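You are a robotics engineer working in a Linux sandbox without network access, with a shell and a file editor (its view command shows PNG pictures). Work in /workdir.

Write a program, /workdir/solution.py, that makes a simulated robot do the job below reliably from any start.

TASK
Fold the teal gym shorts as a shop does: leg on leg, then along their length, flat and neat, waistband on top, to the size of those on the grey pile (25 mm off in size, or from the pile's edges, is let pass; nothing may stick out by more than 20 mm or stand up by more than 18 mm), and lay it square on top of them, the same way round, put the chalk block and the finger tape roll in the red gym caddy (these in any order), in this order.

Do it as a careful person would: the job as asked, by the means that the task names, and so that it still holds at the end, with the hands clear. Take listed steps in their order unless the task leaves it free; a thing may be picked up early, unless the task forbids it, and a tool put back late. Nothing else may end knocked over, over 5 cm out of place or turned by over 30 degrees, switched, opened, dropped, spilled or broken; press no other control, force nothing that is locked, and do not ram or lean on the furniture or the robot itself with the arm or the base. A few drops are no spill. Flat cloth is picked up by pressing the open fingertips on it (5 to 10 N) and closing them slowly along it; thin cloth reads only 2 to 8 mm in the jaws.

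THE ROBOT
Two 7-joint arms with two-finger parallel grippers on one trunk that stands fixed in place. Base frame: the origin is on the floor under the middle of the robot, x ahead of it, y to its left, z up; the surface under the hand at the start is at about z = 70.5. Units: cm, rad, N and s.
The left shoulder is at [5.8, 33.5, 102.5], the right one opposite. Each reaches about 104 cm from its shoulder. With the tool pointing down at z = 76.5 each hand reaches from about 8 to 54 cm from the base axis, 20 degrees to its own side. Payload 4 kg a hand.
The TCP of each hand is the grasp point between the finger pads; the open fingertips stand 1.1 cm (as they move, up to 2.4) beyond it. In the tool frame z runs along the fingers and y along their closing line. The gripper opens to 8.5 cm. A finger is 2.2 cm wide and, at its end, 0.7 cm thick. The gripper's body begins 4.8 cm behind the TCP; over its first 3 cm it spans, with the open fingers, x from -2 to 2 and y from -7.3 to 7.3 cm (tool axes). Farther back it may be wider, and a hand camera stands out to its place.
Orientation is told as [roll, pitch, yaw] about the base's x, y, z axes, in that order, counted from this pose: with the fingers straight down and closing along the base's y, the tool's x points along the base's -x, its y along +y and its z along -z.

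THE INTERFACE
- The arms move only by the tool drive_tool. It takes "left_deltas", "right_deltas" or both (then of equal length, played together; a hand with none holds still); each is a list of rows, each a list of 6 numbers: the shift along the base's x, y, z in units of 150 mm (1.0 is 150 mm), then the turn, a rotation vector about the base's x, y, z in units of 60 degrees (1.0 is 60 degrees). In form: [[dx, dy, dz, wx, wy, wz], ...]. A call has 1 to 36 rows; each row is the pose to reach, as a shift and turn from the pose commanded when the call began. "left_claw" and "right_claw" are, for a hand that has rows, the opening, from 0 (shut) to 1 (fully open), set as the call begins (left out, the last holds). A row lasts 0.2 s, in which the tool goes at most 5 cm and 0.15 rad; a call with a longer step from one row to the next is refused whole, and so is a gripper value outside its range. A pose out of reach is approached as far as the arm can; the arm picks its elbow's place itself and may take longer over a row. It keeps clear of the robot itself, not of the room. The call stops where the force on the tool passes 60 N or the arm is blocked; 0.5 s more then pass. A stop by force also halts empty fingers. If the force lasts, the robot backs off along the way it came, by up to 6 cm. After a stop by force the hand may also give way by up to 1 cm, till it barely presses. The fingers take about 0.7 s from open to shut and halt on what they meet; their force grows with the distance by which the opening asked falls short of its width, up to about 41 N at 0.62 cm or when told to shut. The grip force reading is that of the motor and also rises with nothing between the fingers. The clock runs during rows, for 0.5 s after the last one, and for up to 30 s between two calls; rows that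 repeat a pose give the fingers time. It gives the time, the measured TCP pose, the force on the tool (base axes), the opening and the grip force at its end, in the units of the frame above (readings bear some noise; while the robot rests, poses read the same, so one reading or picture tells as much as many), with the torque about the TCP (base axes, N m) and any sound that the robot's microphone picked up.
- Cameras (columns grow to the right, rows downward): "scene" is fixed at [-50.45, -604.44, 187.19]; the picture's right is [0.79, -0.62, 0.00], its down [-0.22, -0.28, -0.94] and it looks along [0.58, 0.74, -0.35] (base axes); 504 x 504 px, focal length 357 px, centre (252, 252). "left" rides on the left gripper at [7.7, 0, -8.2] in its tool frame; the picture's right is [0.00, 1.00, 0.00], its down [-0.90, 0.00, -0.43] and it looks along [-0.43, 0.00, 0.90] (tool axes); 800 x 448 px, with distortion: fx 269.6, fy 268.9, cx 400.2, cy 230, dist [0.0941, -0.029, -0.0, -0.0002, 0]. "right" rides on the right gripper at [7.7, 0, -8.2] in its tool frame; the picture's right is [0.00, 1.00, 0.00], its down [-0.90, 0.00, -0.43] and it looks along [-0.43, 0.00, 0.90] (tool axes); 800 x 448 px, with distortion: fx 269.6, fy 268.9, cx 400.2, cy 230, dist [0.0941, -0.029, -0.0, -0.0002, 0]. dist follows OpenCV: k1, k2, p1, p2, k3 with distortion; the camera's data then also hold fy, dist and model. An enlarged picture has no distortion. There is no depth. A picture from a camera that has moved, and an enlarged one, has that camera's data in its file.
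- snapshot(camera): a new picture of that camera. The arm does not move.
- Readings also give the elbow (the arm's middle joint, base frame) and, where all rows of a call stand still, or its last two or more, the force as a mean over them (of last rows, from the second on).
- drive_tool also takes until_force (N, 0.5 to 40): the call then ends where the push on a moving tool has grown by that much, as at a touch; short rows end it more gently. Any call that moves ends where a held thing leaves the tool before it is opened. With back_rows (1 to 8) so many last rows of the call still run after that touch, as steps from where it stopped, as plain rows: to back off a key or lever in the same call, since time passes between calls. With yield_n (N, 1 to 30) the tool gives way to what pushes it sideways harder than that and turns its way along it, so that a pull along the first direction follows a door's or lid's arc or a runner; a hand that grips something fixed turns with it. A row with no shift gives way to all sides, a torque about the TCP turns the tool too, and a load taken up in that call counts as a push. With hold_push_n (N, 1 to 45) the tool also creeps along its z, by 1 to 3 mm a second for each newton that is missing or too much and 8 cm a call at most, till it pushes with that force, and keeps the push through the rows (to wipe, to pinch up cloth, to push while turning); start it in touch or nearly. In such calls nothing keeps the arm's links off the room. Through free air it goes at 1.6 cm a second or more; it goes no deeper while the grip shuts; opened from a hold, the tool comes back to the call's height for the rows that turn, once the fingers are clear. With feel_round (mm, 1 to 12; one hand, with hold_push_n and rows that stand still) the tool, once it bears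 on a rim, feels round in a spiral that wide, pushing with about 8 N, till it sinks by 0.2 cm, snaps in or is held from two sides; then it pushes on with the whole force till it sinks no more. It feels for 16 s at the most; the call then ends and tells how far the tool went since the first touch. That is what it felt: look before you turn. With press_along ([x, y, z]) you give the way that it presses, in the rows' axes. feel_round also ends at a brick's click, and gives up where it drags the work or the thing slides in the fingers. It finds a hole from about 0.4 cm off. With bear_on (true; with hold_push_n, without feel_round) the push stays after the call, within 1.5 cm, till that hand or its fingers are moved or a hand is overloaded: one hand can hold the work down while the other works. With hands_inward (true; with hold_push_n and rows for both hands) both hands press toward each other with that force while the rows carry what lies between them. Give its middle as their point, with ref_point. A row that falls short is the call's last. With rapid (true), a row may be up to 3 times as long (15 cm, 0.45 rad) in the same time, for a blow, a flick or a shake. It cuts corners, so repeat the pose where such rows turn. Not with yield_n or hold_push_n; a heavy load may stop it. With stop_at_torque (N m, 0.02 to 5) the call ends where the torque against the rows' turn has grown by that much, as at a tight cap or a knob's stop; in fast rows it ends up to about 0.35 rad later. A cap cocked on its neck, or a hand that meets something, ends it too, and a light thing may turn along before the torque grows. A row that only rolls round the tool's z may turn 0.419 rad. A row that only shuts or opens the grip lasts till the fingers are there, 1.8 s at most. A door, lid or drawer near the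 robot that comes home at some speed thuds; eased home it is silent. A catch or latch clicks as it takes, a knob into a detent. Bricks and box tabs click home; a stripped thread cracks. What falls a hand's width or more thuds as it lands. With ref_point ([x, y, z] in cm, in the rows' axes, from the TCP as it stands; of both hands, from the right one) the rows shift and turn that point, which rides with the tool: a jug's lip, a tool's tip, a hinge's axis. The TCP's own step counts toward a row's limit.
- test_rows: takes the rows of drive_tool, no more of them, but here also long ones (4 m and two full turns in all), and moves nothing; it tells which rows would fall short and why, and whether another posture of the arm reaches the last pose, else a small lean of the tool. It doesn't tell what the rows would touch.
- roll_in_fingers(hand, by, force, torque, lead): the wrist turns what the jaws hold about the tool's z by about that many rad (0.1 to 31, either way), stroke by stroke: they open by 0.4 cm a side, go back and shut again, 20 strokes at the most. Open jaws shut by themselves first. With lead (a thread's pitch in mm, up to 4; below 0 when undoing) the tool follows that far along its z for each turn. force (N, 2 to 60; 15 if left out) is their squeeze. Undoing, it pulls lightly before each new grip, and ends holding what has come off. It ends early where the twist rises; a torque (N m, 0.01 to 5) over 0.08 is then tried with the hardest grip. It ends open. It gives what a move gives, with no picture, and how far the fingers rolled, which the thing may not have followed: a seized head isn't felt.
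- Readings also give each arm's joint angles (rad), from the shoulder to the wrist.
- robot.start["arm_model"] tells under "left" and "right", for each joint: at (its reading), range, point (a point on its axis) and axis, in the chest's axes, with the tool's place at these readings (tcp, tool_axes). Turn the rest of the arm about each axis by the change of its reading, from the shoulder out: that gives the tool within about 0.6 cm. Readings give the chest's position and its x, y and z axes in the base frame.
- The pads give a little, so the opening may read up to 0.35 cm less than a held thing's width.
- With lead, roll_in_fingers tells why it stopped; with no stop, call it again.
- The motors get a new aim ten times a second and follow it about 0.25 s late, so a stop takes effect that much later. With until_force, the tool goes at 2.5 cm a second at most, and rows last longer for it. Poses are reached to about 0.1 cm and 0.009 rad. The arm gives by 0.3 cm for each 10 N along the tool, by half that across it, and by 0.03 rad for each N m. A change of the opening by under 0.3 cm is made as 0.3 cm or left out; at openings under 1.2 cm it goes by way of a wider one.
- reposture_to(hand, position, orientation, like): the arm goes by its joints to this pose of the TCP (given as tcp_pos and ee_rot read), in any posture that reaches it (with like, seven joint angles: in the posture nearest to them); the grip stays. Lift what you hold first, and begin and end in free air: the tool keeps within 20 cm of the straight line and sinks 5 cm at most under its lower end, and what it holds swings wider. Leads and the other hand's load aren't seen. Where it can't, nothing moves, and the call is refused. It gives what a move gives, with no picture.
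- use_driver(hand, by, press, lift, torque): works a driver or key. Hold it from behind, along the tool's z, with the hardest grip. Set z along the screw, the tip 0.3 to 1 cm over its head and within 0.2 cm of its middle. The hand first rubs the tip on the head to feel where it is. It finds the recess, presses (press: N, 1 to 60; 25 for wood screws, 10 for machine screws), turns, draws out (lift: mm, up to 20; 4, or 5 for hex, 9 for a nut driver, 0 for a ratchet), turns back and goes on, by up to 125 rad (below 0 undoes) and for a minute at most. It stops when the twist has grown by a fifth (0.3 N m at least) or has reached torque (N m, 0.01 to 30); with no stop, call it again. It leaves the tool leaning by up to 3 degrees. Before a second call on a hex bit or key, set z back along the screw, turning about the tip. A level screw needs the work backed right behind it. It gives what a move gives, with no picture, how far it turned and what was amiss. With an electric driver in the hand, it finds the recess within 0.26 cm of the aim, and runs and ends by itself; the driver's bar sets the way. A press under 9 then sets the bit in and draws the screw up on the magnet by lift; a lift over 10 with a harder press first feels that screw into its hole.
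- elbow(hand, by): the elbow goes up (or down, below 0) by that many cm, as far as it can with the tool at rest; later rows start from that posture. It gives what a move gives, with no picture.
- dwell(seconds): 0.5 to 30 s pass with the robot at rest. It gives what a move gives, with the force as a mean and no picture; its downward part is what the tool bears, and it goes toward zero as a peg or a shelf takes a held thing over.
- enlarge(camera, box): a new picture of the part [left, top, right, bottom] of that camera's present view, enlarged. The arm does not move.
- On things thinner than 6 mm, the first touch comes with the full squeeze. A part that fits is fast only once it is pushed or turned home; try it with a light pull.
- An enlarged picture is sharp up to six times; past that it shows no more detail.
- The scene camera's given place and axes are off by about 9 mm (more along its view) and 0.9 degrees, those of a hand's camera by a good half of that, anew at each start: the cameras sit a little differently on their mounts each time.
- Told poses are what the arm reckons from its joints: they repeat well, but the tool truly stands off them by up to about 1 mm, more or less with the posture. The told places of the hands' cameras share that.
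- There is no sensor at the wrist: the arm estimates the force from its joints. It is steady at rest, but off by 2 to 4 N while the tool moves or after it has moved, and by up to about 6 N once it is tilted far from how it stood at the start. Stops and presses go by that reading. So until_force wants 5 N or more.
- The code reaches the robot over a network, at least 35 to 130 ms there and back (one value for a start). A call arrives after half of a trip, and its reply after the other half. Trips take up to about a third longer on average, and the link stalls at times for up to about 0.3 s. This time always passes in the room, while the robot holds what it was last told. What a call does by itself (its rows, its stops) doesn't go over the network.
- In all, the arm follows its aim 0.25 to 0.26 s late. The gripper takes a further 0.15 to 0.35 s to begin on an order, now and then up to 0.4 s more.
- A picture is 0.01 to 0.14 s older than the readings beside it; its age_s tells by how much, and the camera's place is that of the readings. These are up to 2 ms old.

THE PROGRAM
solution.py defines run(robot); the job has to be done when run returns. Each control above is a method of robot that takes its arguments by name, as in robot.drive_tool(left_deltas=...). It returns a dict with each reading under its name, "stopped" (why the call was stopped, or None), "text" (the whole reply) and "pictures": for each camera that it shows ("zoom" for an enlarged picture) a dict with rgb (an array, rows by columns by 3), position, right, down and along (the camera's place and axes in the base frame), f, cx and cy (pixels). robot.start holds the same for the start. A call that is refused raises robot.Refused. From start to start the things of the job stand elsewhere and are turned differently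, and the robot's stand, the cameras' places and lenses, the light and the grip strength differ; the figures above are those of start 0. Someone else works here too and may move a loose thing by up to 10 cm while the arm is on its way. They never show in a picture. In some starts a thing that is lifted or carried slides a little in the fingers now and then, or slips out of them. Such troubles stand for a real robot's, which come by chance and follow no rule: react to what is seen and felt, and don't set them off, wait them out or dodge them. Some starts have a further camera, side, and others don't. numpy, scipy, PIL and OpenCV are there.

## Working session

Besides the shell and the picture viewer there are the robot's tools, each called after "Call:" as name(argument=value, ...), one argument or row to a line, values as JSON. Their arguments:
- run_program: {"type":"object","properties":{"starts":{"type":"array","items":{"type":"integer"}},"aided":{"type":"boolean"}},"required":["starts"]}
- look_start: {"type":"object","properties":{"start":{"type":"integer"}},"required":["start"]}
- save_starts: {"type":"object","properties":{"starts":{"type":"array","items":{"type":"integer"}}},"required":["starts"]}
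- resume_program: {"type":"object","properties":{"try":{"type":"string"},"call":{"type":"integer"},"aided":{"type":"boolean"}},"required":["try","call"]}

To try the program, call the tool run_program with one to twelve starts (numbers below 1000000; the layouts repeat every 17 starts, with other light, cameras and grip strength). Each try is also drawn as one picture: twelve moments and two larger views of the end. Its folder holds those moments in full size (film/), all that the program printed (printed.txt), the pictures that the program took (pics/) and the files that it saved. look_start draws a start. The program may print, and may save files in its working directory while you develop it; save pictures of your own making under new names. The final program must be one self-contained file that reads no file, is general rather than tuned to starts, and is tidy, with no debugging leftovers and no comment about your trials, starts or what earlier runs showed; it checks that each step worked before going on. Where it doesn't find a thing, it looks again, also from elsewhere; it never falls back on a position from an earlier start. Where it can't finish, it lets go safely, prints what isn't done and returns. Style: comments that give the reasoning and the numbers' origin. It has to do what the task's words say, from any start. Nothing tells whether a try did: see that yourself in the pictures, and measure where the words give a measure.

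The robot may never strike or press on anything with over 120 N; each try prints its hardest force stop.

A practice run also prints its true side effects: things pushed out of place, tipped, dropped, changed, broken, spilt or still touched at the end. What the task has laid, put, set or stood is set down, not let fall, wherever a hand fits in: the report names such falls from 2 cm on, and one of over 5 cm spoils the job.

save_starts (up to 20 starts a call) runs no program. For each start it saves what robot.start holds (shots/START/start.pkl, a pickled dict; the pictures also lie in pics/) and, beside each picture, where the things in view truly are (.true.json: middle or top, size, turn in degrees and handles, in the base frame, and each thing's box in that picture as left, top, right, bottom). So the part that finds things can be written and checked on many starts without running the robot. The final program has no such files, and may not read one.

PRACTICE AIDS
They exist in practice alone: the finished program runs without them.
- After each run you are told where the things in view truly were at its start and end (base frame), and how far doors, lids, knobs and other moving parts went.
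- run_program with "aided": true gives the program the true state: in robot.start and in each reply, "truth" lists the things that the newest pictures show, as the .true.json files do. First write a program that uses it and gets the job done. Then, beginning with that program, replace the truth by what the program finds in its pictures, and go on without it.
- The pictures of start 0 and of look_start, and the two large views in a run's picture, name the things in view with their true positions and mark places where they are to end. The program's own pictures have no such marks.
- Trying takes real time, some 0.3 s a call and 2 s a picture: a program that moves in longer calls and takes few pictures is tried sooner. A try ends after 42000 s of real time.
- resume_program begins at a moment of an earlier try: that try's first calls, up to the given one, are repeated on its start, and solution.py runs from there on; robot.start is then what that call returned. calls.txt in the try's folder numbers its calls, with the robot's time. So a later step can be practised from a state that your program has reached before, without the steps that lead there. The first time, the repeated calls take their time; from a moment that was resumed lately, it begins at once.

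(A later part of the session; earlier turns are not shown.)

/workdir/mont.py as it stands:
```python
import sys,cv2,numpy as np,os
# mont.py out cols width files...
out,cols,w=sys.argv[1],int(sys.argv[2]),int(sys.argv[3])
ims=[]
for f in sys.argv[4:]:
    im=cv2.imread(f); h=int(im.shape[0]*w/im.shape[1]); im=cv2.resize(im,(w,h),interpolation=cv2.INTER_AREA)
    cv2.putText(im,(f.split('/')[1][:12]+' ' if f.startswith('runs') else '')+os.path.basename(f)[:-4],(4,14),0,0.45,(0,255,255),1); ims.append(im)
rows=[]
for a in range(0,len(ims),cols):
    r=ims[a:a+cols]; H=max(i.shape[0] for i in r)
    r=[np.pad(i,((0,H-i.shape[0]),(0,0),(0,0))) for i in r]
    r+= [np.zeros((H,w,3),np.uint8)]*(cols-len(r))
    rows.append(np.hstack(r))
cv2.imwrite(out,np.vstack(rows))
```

Call:
run_program(
  starts=[2,3,7],
  aided=true,
)

```text
start 2: the program ran to its end; ended at 107 s after 54 calls; force stops 0; side effects: none; picture: runs/007_start2/film.png
truly, at the start (base frame, cm): teal gym shorts middle [50.5, -12.3, 74.0], its own corners (two of the hem, then the upper outer ends) [[55.4, -13.4, 70.6], [54.9, -1.6, 70.6], [43.8, -0.4, 71.0], [41.5, -15.2, 70.7]], the middle of its top edge [48.4, -4.6, 70.6], 18% lying open; chalk block middle [68.6, 36.6, 72.0], turned -72.0 degrees; red gym caddy top [66.7, 22.4, 70.9], turned -89.0 degrees; finger tape roll middle [67.3, 45.8, 71.7], turned -69.0 degrees; folded gym shorts middle [41.0, 36.4, 73.3], turned -90.0 degrees; gym caddy middle [66.7, 22.4, 72.7], turned -89.0 degrees; coffee mill crank middle [59.0, -63.7, 90.3], turned to 0.0 degrees (shut 0.0, open 360.0); coffee mill middle [59.0, -57.0, 78.8], turned -90.0 degrees; linen tray middle [41.4, 37.0, 71.1], turned -91.0 degrees; folded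 gym shorts middle [40.2, 36.3, 71.7], turned -92.0 degrees; coffee pad middle [70.0, -47.5, 72.3], turned 0.0 degrees; coffee mill drawer middle [56.8, -57.0, 73.7], slid to 0.0 (shut 0.0, open 7.5); coffee pad middle [70.0, -47.5, 71.1], turned 0.0 degrees
truly, at the end (base frame, cm): teal gym shorts middle [39.6, 40.3, 75.1], its own corners (two of the hem, then the upper outer ends) [[41.4, 29.5, 74.3], [44.1, 27.5, 74.7], [55.9, 36.0, 71.5], [56.5, 34.6, 77.0]], the middle of its top edge [56.7, 52.9, 75.8], 31% lying open; chalk block middle [68.6, 36.6, 72.0], turned -72.0 degrees; red gym caddy top [66.7, 22.4, 70.9], turned -89.0 degrees; finger tape roll middle [67.3, 45.8, 71.7], turned -69.0 degrees; folded gym shorts middle [40.8, 36.5, 73.3], turned -89.0 degrees; folded gym shorts middle [40.1, 36.3, 71.7], turned -92.0 degrees; linen tray middle [41.3, 37.1, 71.1], turned -91.0 degrees
truly, parts that move: coffee mill crank turns from 0 (shut) to 360 (open) degrees: 0 at the start, 0 to 0 on the way, 0 at the end; coffee mill drawer slides from 0 (shut) to 75 (open) mm: 0 at the start, 0 to 0 on the way, 0 at the end
] w8.47 F[1. 2. 2.] r:[ 57.3 -58.2 108.7] w4.28 F[0. 2. 0.] [[36.0,-34.6,70.6],[37.5,-0.6,72.5],[78.0,3.0,74.4],[79.6,-28.1,74.5]] [78.3, -11.6, 71.8] 0.75 75.0
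real 922.9195477962494
gap 4.4
W [ 80.1  -12.48] K [ 54.6 -12. ] hem -45.877058829360614 G [ 42.12 -11.48]
pressed t=53 l:[ 42.2 -11.6  71.8] w8.53 F[ 1. -1.  8.] r:[ 77.7 -12.5  72.9] w5.98 F[-1. -1.  6.] [[36.0,-34.6,70.6],[37.5,-0.5,72.5],[78.0,3.0,74.4],[79.6,-28.1,74.5]] [78.0, -11.6, 72.2] 0.75 75.0
shut t=59 l:[ 42.3 -11.6  73.2] w0.44 F[ 3. -0.  9.] r:[ 77.7 -12.5  73.4] w0.48 F[-0.  0.  8.] [[35.9,-32.5,70.7],[37.4,-3.7,72.1],[78.7,0.7,74.6],[79.8,-26.1,74.4]] [77.6, -12.4, 74.8] 0.7 75.1
half hang t=63 l:[ 33.1 -35.2 101.7] w0.41 F[3. 2. 1.] r:[ 69.2 -36.2 101.8] w0.44 F[-1. -2. -2.] [[27.7,-35.8,74.8],[27.3,-33.6,74.7],[70.6,-31.9,85.3],[71.4,-39.8,84.6]] [69.3, -36.1, 103.2] 0.14 103.2
half down t=67 l:[33.4 -3.9 74. ] w0.44 F[ 2. -0.  2.] r:[69.3 -4.3 73.9] w0.44 F[-1. -2.  3.] [[26.9,-28.9,71.3],[26.5,-28.2,70.6],[72.7,-16.6,70.6],[71.0,-18.1,75.4]] [69.4, -4.3, 75.3] 0.46 75.4
short right [ 55.48 -58.25 109.77  -0.01   0.01   0.  ] [ 55.  -61.1 112.    0.    0.    0. ] [-0.866, 1.007, -1.73, 0.808, 1.227, 2.051, 3.06]
half t=73 l:[ 35.9 -11.  124.5] w8.47 F[-0. -0.  4.] r:[ 55.5 -58.2 109.8] w4.25 F[-0. -0.  1.] [[26.9,-28.9,71.3],[26.5,-28.2,70.6],[72.7,-16.6,70.6],[70.8,-18.7,75.3]] [70.2, -1.9, 73.7] 0.47 75.3
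real 1316.3242630958557
fold 44.099999999999994 -28.899999999999558 -3.5999999999991985
pressed t=85 l:[44.  -5.7 72.8] w7.04 F[4. 0. 8.] r:[ 44.1 -26.2  72.6] w7.07 F[-2.  1.  8.] [[26.9,-28.9,71.3],[26.5,-28.2,70.7],[72.7,-16.6,70.6],[70.8,-18.7,75.3]] [70.1, -1.8, 73.7] 0.48 75.3
shut t=88 l:[44.2 -5.8 73.5] w0.71 F[4. 0. 9.] r:[ 44.4 -26.2  73.7] w0.82 F[ 2. -2.  9.] [[29.5,-28.8,71.4],[28.9,-28.4,70.6],[70.7,-16.8,70.6],[68.6,-18.7,75.3]] [68.0, -2.2, 74.2] 0.42 75.3
fold hang t=95 l:[ 54.3  48.9 105. ] w0.71 F[ 2. -2.  2.] r:[ 54.7  27.5 104.2] w0.68 F[-0.  2. -3.] [[49.3,30.2,88.7],[52.5,28.6,87.1],[53.2,36.1,76.2],[59.2,33.5,77.9]] [59.8, 51.2, 77.2] 0.1 105.7
fold down t=99 l:[30.2 49.9 77.7] w0.71 F[10. -2. 16.] r:[30.2 28.3 77.9] w0.71 F[ 6. -1. 10.] [[41.4,29.5,74.3],[44.0,27.5,74.7],[56.1,35.9,71.6],[56.3,34.6,77.2]] [56.6, 52.7, 76.2] 0.29 78.9
done t=106 l:[ 28.8  36.5 109.7] w8.47 F[-0.  1.  2.] r:[ 44.7 -15.   99.5] w4.28 F[-0.  2.  2.] [[41.4,29.5,74.3],[44.1,27.5,74.7],[55.9,36.0,71.5],[56.5,34.6,77.0]] [56.7, 52.9, 75.8] 0.31 78.5
real 1936.6294331550598

start 3: the program crashed; ended at 77 s after 38 calls; force stops 0; side effects: none; picture: runs/007_start3/film.png
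truly, at the start (base frame, cm): teal gym shorts middle [45.5, 2.7, 74.0], its own corners (two of the hem, then the upper outer ends) [[50.4, 1.6, 70.6], [49.9, 13.4, 70.6], [38.8, 14.6, 71.0], [36.5, -0.2, 70.7]], the middle of its top edge [43.4, 10.4, 70.6], 18% lying open; chalk block middle [64.7, 52.0, 72.0], turned -122.0 degrees; red gym caddy top [63.2, 36.5, 70.9], turned -90.0 degrees; finger tape roll middle [61.6, 62.8, 71.7], turned -107.0 degrees; gym caddy middle [63.2, 36.5, 72.7], turned -90.0 degrees; folded gym shorts middle [37.8, 47.5, 73.3], turned -90.0 degrees; folded gym shorts middle [37.0, 47.4, 71.7], turned -93.0 degrees; linen tray middle [38.2, 48.0, 71.1], turned -92.0 degrees
truly, at the end (base frame, cm): teal gym shorts middle [54.9, -3.7, 73.2], its own corners (two of the hem, then the upper outer ends) [[46.1, -11.9, 70.6], [61.2, 11.2, 70.6], [53.9, -3.6, 71.9], [63.1, -3.5, 74.0]], the middle of its top edge [48.5, -5.6, 77.7], 22% lying open; chalk block middle [64.7, 52.0, 72.0], turned -122.0 degrees; red gym caddy top [63.2, 36.5, 70.9], turned -90.0 degrees; finger tape roll middle [61.6, 62.8, 71.7], turned -107.0 degrees; coffee mill crank middle [54.0, -48.7, 90.3], turned to 0.0 degrees (shut 0.0, open 360.0); coffee dripper middle [75.7, -37.8, 86.4], turned 170.0 degrees; coffee mill middle [54.0, -42.0, 78.8], turned -90.0 degrees; coffee mill drawer middle [51.8, -42.0, 73.7], slid to 0.0 (shut 0.0, open 7.5); mug middle [49.4, -58.1, 75.1], turned 150.0 degrees; cup of coffee beans middle [61.0, -53.0, 74.0], turned 0.0 degrees; coffee pad middle [65.0, -32.5, 72.3], turned 0.0 degrees; coffee carafe middle [75.4, -37.7, 76.3], turned 170.0 degrees; coffee pad middle [65.0, -32.5, 71.1], turned 0.0 degrees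; kitchen scale tare button middle [67.4, -65.5, 72.4], slid to -0.0 (shut 0.0, open 0.2)
truly, parts that move: coffee mill drawer slides from 0 (shut) to 75 (open) mm: 0 at the start, 0 to 0 on the way, 0 at the end; coffee mill crank turns from 0 (shut) to 360 (open) degrees: 0 at the start, 0 to 0 on the way, 0 at the end; kitchen scale tare button slides from 0 (shut) to 2 (open) mm: -0 at the start, -0 to -0 on the way, -0 at the end
 -28.   1.] r:[ 71.5 -18.2  74.7] w0.29 F[-1. 28.  0.] [[42.9,8.4,70.7],[44.6,24.3,70.6],[70.9,13.9,73.3],[69.4,-19.0,71.4]] [67.5, -3.4, 71.5] 0.43 76.9
short left [71.7  16.88 74.24  3.17 -0.    0.03] [71.45 13.91 74.92  3.14  0.   -0.01] [0.351, 1.203, 0.297, 0.796, -0.264, 1.182, -0.168]
short right [ 71.61 -20.9   74.27  -0.03  -0.    -0.04] [ 71.48 -18.16  74.68  -0.     0.     0.01] [0.197, 1.168, -0.005, 0.859, 0.049, 1.122, 2.889]
open t=48 l:[ 36.   3. 125.] w8.53 F[ 2. -0. -1.] r:[ 55.1 -46.9 112. ] w4.29 F[ 0. -0. -0.] [[43.0,8.6,70.7],[47.6,25.4,70.6],[74.9,8.7,74.8],[69.9,-21.2,71.4]] [65.8, -7.9, 72.4] 0.46 76.5
real 932.3296103477478
W [75.65 -6.79] K [55.4 -5.8] hem -36.291065048132126 G [44.4  -3.96]
pressed t=56 l:[44.5 -4.  71.6] w8.55 F[-0.  1.  8.] r:[73.3 -6.4 72.9] w6.12 F[-0. -1.  7.] [[43.0,8.6,70.7],[47.6,25.4,70.6],[74.9,8.7,74.8],[69.9,-21.2,71.5]] [65.8, -7.9, 72.4] 0.46 76.5
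shut t=61 l:[44.7 -4.1 73. ] w0.0 F[2. 2. 8.] r:[73.4 -6.5 73.4] w0.52 F[ 1. -2.  8.] [[42.5,4.4,70.7],[47.6,25.5,70.7],[74.4,8.1,75.0],[73.3,-19.4,71.3]] [66.0, -8.3, 73.7] 0.46 76.1
half hang t=66 l:[ 28.2 -21.8 101.8] w0.0 F[-0. -1.  0.] r:[ 57.6 -22.  101.7] w0.32 F[ 0. -0. -2.] [[46.5,-15.9,70.6],[59.7,9.2,71.3],[55.4,-10.6,85.2],[60.2,-29.3,87.2]] [50.0, -26.9, 81.8] 0.25 101.1
half down t=70 l:[28.2 10.1 73.8] w0.0 F[ 0. -1.  0.] r:[57.8 10.  74.2] w0.32 F[-1. -3.  8.] [[46.1,-11.9,70.6],[61.1,11.1,70.6],[54.0,-3.5,72.0],[63.0,-2.4,74.8]] [48.7, -5.2, 77.8] 0.21 80.4
half t=77 l:[ 35.7   3.1 124.4] w8.53 F[ 1. -0. -2.] r:[ 54.8 -47.  111.3] w4.23 F[-1. -1. -0.] [[46.1,-11.9,70.6],[61.2,11.2,70.6],[53.9,-3.6,71.9],[63.1,-3.5,74.0]] [48.5, -5.6, 77.7] 0.22 80.2
real 1383.7210171222687
Traceback (most recent call last):
  File "solution.py", line 202, in run
    ys=np.arange(-60,30,0.1); ys=ys[inside(m,np.c_[ys*0+xf,ys])]; print('fold',xf,ys.min(),ys.max())
                                                                                  ~~~~~~^^
ValueError: zero-size array to reduction operation minimum which has no identity

start 7: the program ran to its end; ended at 108 s after 54 calls; force stops 0; side effects: none; picture: runs/007_start7/film.png
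truly, at the start (base frame, cm): teal gym shorts middle [55.2, 4.5, 74.0], its own corners (two of the hem, then the upper outer ends) [[60.0, 3.5, 70.6], [59.3, 15.2, 70.6], [48.2, 16.2, 71.0], [46.2, 1.4, 70.7]], the middle of its top edge [52.9, 12.1, 70.6], 18% lying open; chalk block middle [71.1, 45.6, 72.0], turned -78.0 degrees; red gym caddy top [72.8, 31.7, 70.9], turned -92.0 degrees; finger tape roll middle [72.6, 53.3, 71.7], turned -94.0 degrees; folded gym shorts middle [48.9, 46.7, 73.3], turned -88.0 degrees; coffee mill crank middle [64.0, -53.7, 90.3], turned to 0.0 degrees (shut 0.0, open 360.0); coffee mill middle [64.0, -47.0, 78.8], turned -90.0 degrees; folded gym shorts middle [48.1, 46.5, 71.7], turned -91.0 degrees; coffee mill drawer middle [61.8, -47.0, 73.7], slid to 0.0 (shut 0.0, open 7.5); coffee pad middle [75.0, -37.5, 72.3], turned 0.0 degrees; linen tray middle [49.2, 47.2, 71.1], turned -89.0 degrees; coffee pad middle [75.0, -37.5, 71.1], turned 0.0 degrees
truly, at the end (base frame, cm): teal gym shorts middle [48.6, 36.2, 73.6], its own corners (two of the hem, then the upper outer ends) [[50.4, 12.3, 70.7], [50.8, 63.6, 72.7], [64.5, 53.9, 75.9], [63.9, 18.5, 73.2]], the middle of its top edge [64.2, 36.6, 71.9], 54% lying open; chalk block middle [71.1, 45.6, 72.0], turned -78.0 degrees; red gym caddy top [72.8, 31.7, 70.9], turned -92.0 degrees; finger tape roll middle [72.6, 53.3, 71.7], turned -94.0 degrees; folded gym shorts middle [48.8, 46.7, 73.3], turned -88.0 degrees; folded gym shorts middle [48.0, 46.5, 71.7], turned -91.0 degrees; linen tray middle [49.2, 47.2, 71.1], turned -89.0 degrees; coffee mill middle [64.0, -47.0, 78.8], turned -90.0 degrees; coffee mill drawer middle [61.8, -47.0, 73.7], slid to 0.0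 (shut 0.0, open 7.5)
truly, parts that move: coffee mill crank turns from 0 (shut) to 360 (open) degrees: 0 at the start, 0 to 0 on the way, 0 at the end; coffee mill drawer slides from 0 (shut) to 75 (open) mm: 0 at the start, 0 to 0 on the way, 0 at the end
0.937, -0.677, 1.408, 0.632, 1.021, -1.222]
short right [81.87 -8.23 83.42 -0.    0.24  0.  ] [82.77 -6.15 73.38 -0.    0.25  0.  ] [0.347, 1.433, -1.148, 0.019, 1.232, 1.471, 2.773]
pressed t=55 l:[45.8 -5.3 78.8] w8.51 F[ 2. -2. -0.] r:[81.9 -8.3 81.8] w6.05 F[ 0.  2. -0.] [[40.6,-26.1,70.7],[40.5,17.5,70.7],[83.1,9.0,74.5],[83.0,-21.3,74.1]] [82.2, -5.6, 74.4] 0.86 74.8
shut t=57 l:[45.8 -5.3 78.2] w0.0 F[ 1. -2. -0.] r:[81.9 -8.3 80.7] w0.0 F[-1.  1. -1.] [[40.6,-26.1,70.7],[40.5,17.5,70.7],[83.1,9.0,74.5],[83.0,-21.3,74.1]] [82.2, -5.6, 74.4] 0.86 74.8
short left [45.66 -5.36 84.83  3.14 -0.    0.  ] [ 37.95 -26.34 102.34   3.14   0.1   -0.19] [0.41, 0.874, -0.688, 1.372, 0.576, 1.101, -1.182]
short right [81.63 -8.38 86.3  -0.    0.25  0.01] [ 75.15 -26.86 102.31   0.     0.28   0.03] [0.346, 1.395, -1.122, 0.021, 1.203, 1.501, 2.779]
half hang t=59 l:[45.7 -5.4 84.8] w0.0 F[ 1. -2.  0.] r:[81.6 -8.4 86.3] w0.0 F[1. 1. 1.] [[40.6,-26.1,70.7],[40.5,17.5,70.7],[83.1,9.0,74.5],[83.0,-21.3,74.1]] [82.2, -5.6, 74.4] 0.86 74.8
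half down t=65 l:[38.2  5.2 74.4] w0.0 F[ 1. -1. -0.] r:[75.1  4.8 74.3] w0.0 F[1. 1. 1.] [[40.6,-26.1,70.7],[40.5,17.5,70.7],[83.1,9.0,74.5],[83.0,-21.3,74.1]] [82.2, -5.6, 74.4] 0.86 74.8
half t=72 l:[ 36.   -1.8 125. ] w8.51 F[-0. -2.  2.] r:[ 55.  -51.7 112. ] w4.28 F[-0.  0.  1.] [[40.6,-26.1,70.7],[40.5,17.5,70.7],[83.1,9.0,74.4],[83.0,-21.3,74.1]] [82.1, -5.6, 74.4] 0.86 74.7
real 990.7330012321472
fold 57.5 -31.499999999999595 19.000000000001123
pressed t=84 l:[57.6 16.7 72.5] w7.08 F[ 2. -2.  5.] r:[ 57.5 -28.8  72.4] w7.08 F[-1.  1.  8.] [[40.6,-26.1,70.7],[40.7,17.8,70.7],[83.0,9.1,74.5],[83.0,-21.3,74.1]] [82.1, -5.6, 74.4] 0.86 74.8
shut t=88 l:[57.7 16.7 73.3] w0.6 F[ 3. -1. 10.] r:[ 57.8 -28.8  73.2] w0.44 F[1. 0. 8.] [[43.5,-28.3,71.0],[43.8,19.8,71.0],[80.4,9.2,74.6],[80.5,-21.6,74.3]] [80.2, -5.7, 73.9] 0.77 74.9
fold hang t=95 l:[ 61.7  59.6 104.8] w0.55 F[ 0. -2. -1.] r:[ 63.8  13.  104.4] w0.39 F[ 2.  2. -2.] [[61.3,14.3,87.5],[62.5,65.4,88.7],[70.0,52.5,79.2],[69.1,18.0,79.4]] [66.1, 36.3, 77.7] 0.2 105.8
fold down t=99 l:[37.6 59.8 77.4] w0.64 F[ 9. -3. 12.] r:[38.8 12.8 77. ] w0.39 F[ 2.  1. -1.] [[50.3,12.4,70.8],[50.8,63.7,73.0],[64.0,54.0,76.4],[63.5,18.5,73.7]] [64.1, 36.5, 72.3] 0.52 78.0
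done t=107 l:[ 36.7  46.9 109.3] w8.51 F[ 1. -2.  1.] r:[ 44.7 -15.   99.4] w4.21 F[ 0.  0. -1.] [[50.4,12.3,70.7],[50.8,63.6,72.7],[64.5,53.9,75.9],[63.9,18.5,73.2]] [64.2, 36.6, 71.9] 0.54 77.5
real 1475.9479851722717
```

```bash
cd /workdir; ls -d --full-time runs/007*/printed.txt
```

```text
-rw-r--r-- 1 agent agent 5293 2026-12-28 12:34:30.822604175 +0000 runs/007_start2/printed.txt
-rw-r--r-- 1 agent agent 4485 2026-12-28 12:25:21.386584094 +0000 runs/007_start3/printed.txt
-rw-r--r-- 1 agent agent 5220 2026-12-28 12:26:57.594587610 +0000 runs/007_start7/printed.txt
```

```bash
cd /workdir; for s in 2 3 7; do ls runs/007_start$s/pics/*zoom.png | xargs -n1 basename | tr '\n' ' '; echo; done; python3 vt.py tmp/m.png 18,92,-50,28 5 71.2 3 $(for s in 2 3 7; do ls runs/007_start$s/pics/*zoom.png | sed -n 2,4p; done); for s in 2 3 7; do grep -E "^(hang|laid|both|down|short|STOP)" runs/007_start$s/printed.txt | head -7| cut -c1-200; done
```

```text
004_zoom.png 014_zoom.png 029_zoom.png 049_zoom.png 068_zoom.png 
004_zoom.png 014_zoom.png 029_zoom.png 049_zoom.png 
004_zoom.png 014_zoom.png 029_zoom.png 049_zoom.png 069_zoom.png 
hang t=17 l:[ 36.  25. 125.] w8.53 F[1. 2. 0.] r:[ 66.5 -22.5 138.1] w0.24 F[ 2. -0. -4.] [[60.2,-21.0,93.5],[77.5,-16.0,74.2],[67.4,-12.3,104.6],[67.4,-21.2,134.5]] [66.0, -15.6, 116.7] 0.14 138.0
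laid t=21 l:[ 36.  15. 125.] w8.53 F[-1.  2.  4.] r:[ 31.6 -26.   86. ] w0.24 F[-0. -1.  2.] [[51.8,-24.8,70.6],[77.8,-15.4,70.7],[48.4,-13.7,70.6],[30.1,-26.2,82.1]] [39.8, -24.4, 71.4] 0.29 84.9
short left [ 35.13   0.32 123.15   3.12  -0.01  -0.04] [ 35.5    1.4  123.4    3.14   0.    -0.  ] [0.354, 0.473, -1.028, 0.822, 0.421, 1.986, -1.119]
short right [ 35.33 -32.14 123.08   0.03  -0.01   0.03] [ 35.5 -33.6 123.4   0.    0.   -0. ] [-1.314, 0.099, -1.445, 1.248, 0.072, 1.883, 3.068]
both t=35 l:[ 35.1   0.3 123.2] w0.48 F[  2. -28.   2.] r:[ 35.3 -32.1 123.1] w0.27 F[ 3. 28.  1.] [[38.6,-35.7,76.3],[33.2,1.4,77.4],[34.1,0.4,121.0],[33.6,-31.5,119.7]] [30.5, -13.3, 113.8] 0.19 123
short left [75.42  0.12 74.63  3.15  0.27 -0.13] [75.85  1.69 74.29  3.14  0.27 -0.12] [0.22, 1.304, -0.737, 0.794, 0.864, 0.955, -0.806]
short right [ 76.24 -32.4   74.47   0.     0.06   0.02] [ 76.36 -33.6   74.4    0.     0.06  -0.  ] [-0.232, 1.346, -0.895, 0.724, 0.902, 1.274, 2.813]
hang t=19 l:[ 36.  25. 125.] w8.53 F[ 1. -1. -1.] r:[ 61.7  -8.9 138.1] w0.32 F[ 1. -2. -3.] [[54.2,-8.9,93.6],[69.7,0.3,73.9],[59.9,0.7,104.4],[61.8,-6.8,135.2]] [58.8, -2.3, 116.6] 0.13 137.9
laid t=23 l:[ 36.  15. 125.] w8.53 F[ 1. -1. -1.] r:[ 26.3 -12.2  86. ] w0.32 F[ 1.  0. -1.] [[48.6,-10.8,70.7],[67.6,1.5,70.7],[45.3,1.5,70.8],[24.4,-11.7,81.9]] [31.9, -11.6, 70.7] 0.33 84.7
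short left [ 30.08  14.21 123.04   3.11  -0.01  -0.04] [ 30.5   15.5  123.4    3.14   0.    -0.  ] [0.829, -0.005, 0.204, 1.272, -0.037, 1.859, -0.606]
short right [ 30.2  -18.28 123.09   0.03  -0.     0.03] [ 30.5 -19.5 123.4   0.    0.    0. ] [0.48, -0.049, -0.024, 1.312, -0.035, 1.864, 2.656]
both t=36 l:[ 30.1  14.2 123. ] w0.32 F[  2. -33.  -2.] r:[ 30.2 -18.3 123.1] w0.29 F[-0. 32. -1.] [[32.6,6.9,86.2],[31.6,23.3,85.2],[29.5,14.2,121.4],[28.1,-18.0,119.1]] [25.1, -2.1, 113.5] 0.18 122.
short left [71.45 13.91 74.92  3.14  0.   -0.01] [71.5  15.5  74.4   3.14  0.   -0.  ] [0.367, 1.192, 0.271, 0.791, -0.284, 1.18, -0.157]
short right [ 71.48 -18.16  74.68  -0.     0.     0.01] [ 71.5 -19.5  74.4   0.    0.    0. ] [0.206, 1.166, -0.033, 0.85, 0.028, 1.124, 2.908]
hang t=17 l:[ 36.  25. 125.] w8.51 F[ 1. -3.  0.] r:[ 71.  -13.5 137.7] w0.28 F[-1.  1. -1.] [[66.2,-9.2,93.4],[82.5,-8.0,74.0],[76.5,-2.2,104.8],[72.1,-11.5,134.8]] [72.0, -4.5, 117.0] 0.13 137.9
laid t=21 l:[ 36.  15. 125.] w8.51 F[ 0. -3.  0.] r:[ 35.9 -16.9  85.9] w0.28 F[ 0.  1. -0.] [[56.5,-15.1,70.6],[81.3,-6.2,70.7],[53.0,-4.7,70.7],[34.4,-16.5,81.8]] [43.5, -21.0, 71.5] 0.29 84.7
short right [ 39.82 -23.16 122.98   0.03  -0.     0.03] [ 40.2 -24.3 123.4   0.    0.    0. ] [-0.421, 0.206, -0.916, 1.115, 0.145, 1.885, 2.731]
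both t=33 l:[ 39.9   9.9 123. ] w0.37 F[  2. -26.  -3.] r:[ 39.8 -23.2 123. ] w0.32 F[ 0. 24. -1.] [[38.4,-25.4,76.0],[39.7,15.0,76.7],[39.0,10.0,121.5],[37.9,-22.3,119.9]] [34.4, -4.3, 113.7] 0.18 12
short left [79.93  9.29 74.05  3.12  0.31 -0.13] [80.43 10.93 74.26  3.14  0.33 -0.1 ] [0.075, 1.309, -0.719, 0.812, 0.84, 0.887, -0.641]
down t=39 l:[79.9  9.3 74. ] w0.37 F[ -2. -20.   2.] r:[ 80.6 -23.6  74.5] w0.28 F[-1. 18.  1.] [[40.6,-26.1,70.7],[40.5,17.5,70.7],[79.6,9.2,72.3],[79.4,-22.3,72.1]] [82.1, -5.7, 74.3] 0.82 74.4
short right [ 80.47 -22.85  74.7    0.     0.23   0.05] [ 80.63 -24.37  74.33   0.     0.24   0.03] [-0.061, 1.278, -0.625, 0.775, 0.684, 0.995, 2.737]
```

View /workdir/tmp/m.png

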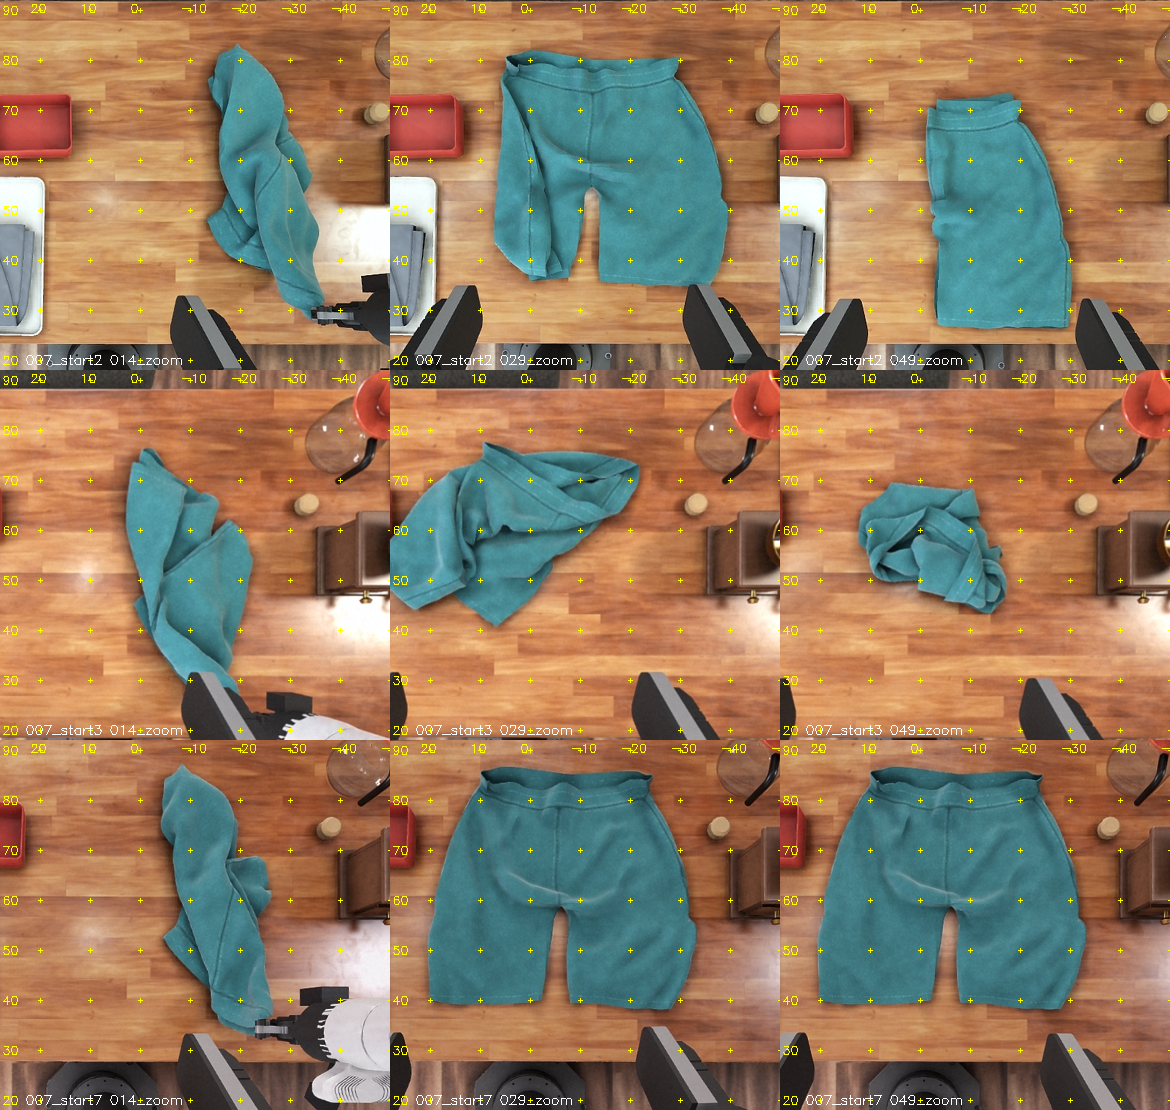

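```bash
cd /workdir; python3 vt.py tmp/a.png 22,62,15,60 14 74.1 1 runs/002_start2/pics/005_zoom.png; python3 vt.py tmp/b.png 22,62,15,60 14 75.5 1 runs/007_start2/pics/068_zoom.png; P=runs/007_start2/pics; ls $P/*.png | xargs -n1 basename | tr '\n' ' '; python3 mont.py tmp/c.png 2 630 $(ls $P/*_left.png $P/*_right.png | sort | tail -11 | sed -n '1p;2p;7p;10p'); python3 -c "
import cv2,numpy as np
a,b,c=[cv2.imread(f'tmp/{k}.png') for k in 'abc']
cv2.imwrite('tmp/m.png',np.vstack([np.hstack([a,b])[:,:1260],c]))"
```

```text
000_left.png 000_right.png 000_scene.png 003_left.png 004_zoom.png 010_left.png 013_left.png 014_zoom.png 019_left.png 022_left.png 028_left.png 029_zoom.png 036_left.png 037_right.png 039_left.png 040_right.png 043_left.png 044_right.png 048_left.png 049_zoom.png 055_left.png 056_right.png 059_left.png 060_right.png 062_left.png 063_right.png 067_left.png 068_zoom.png 
```

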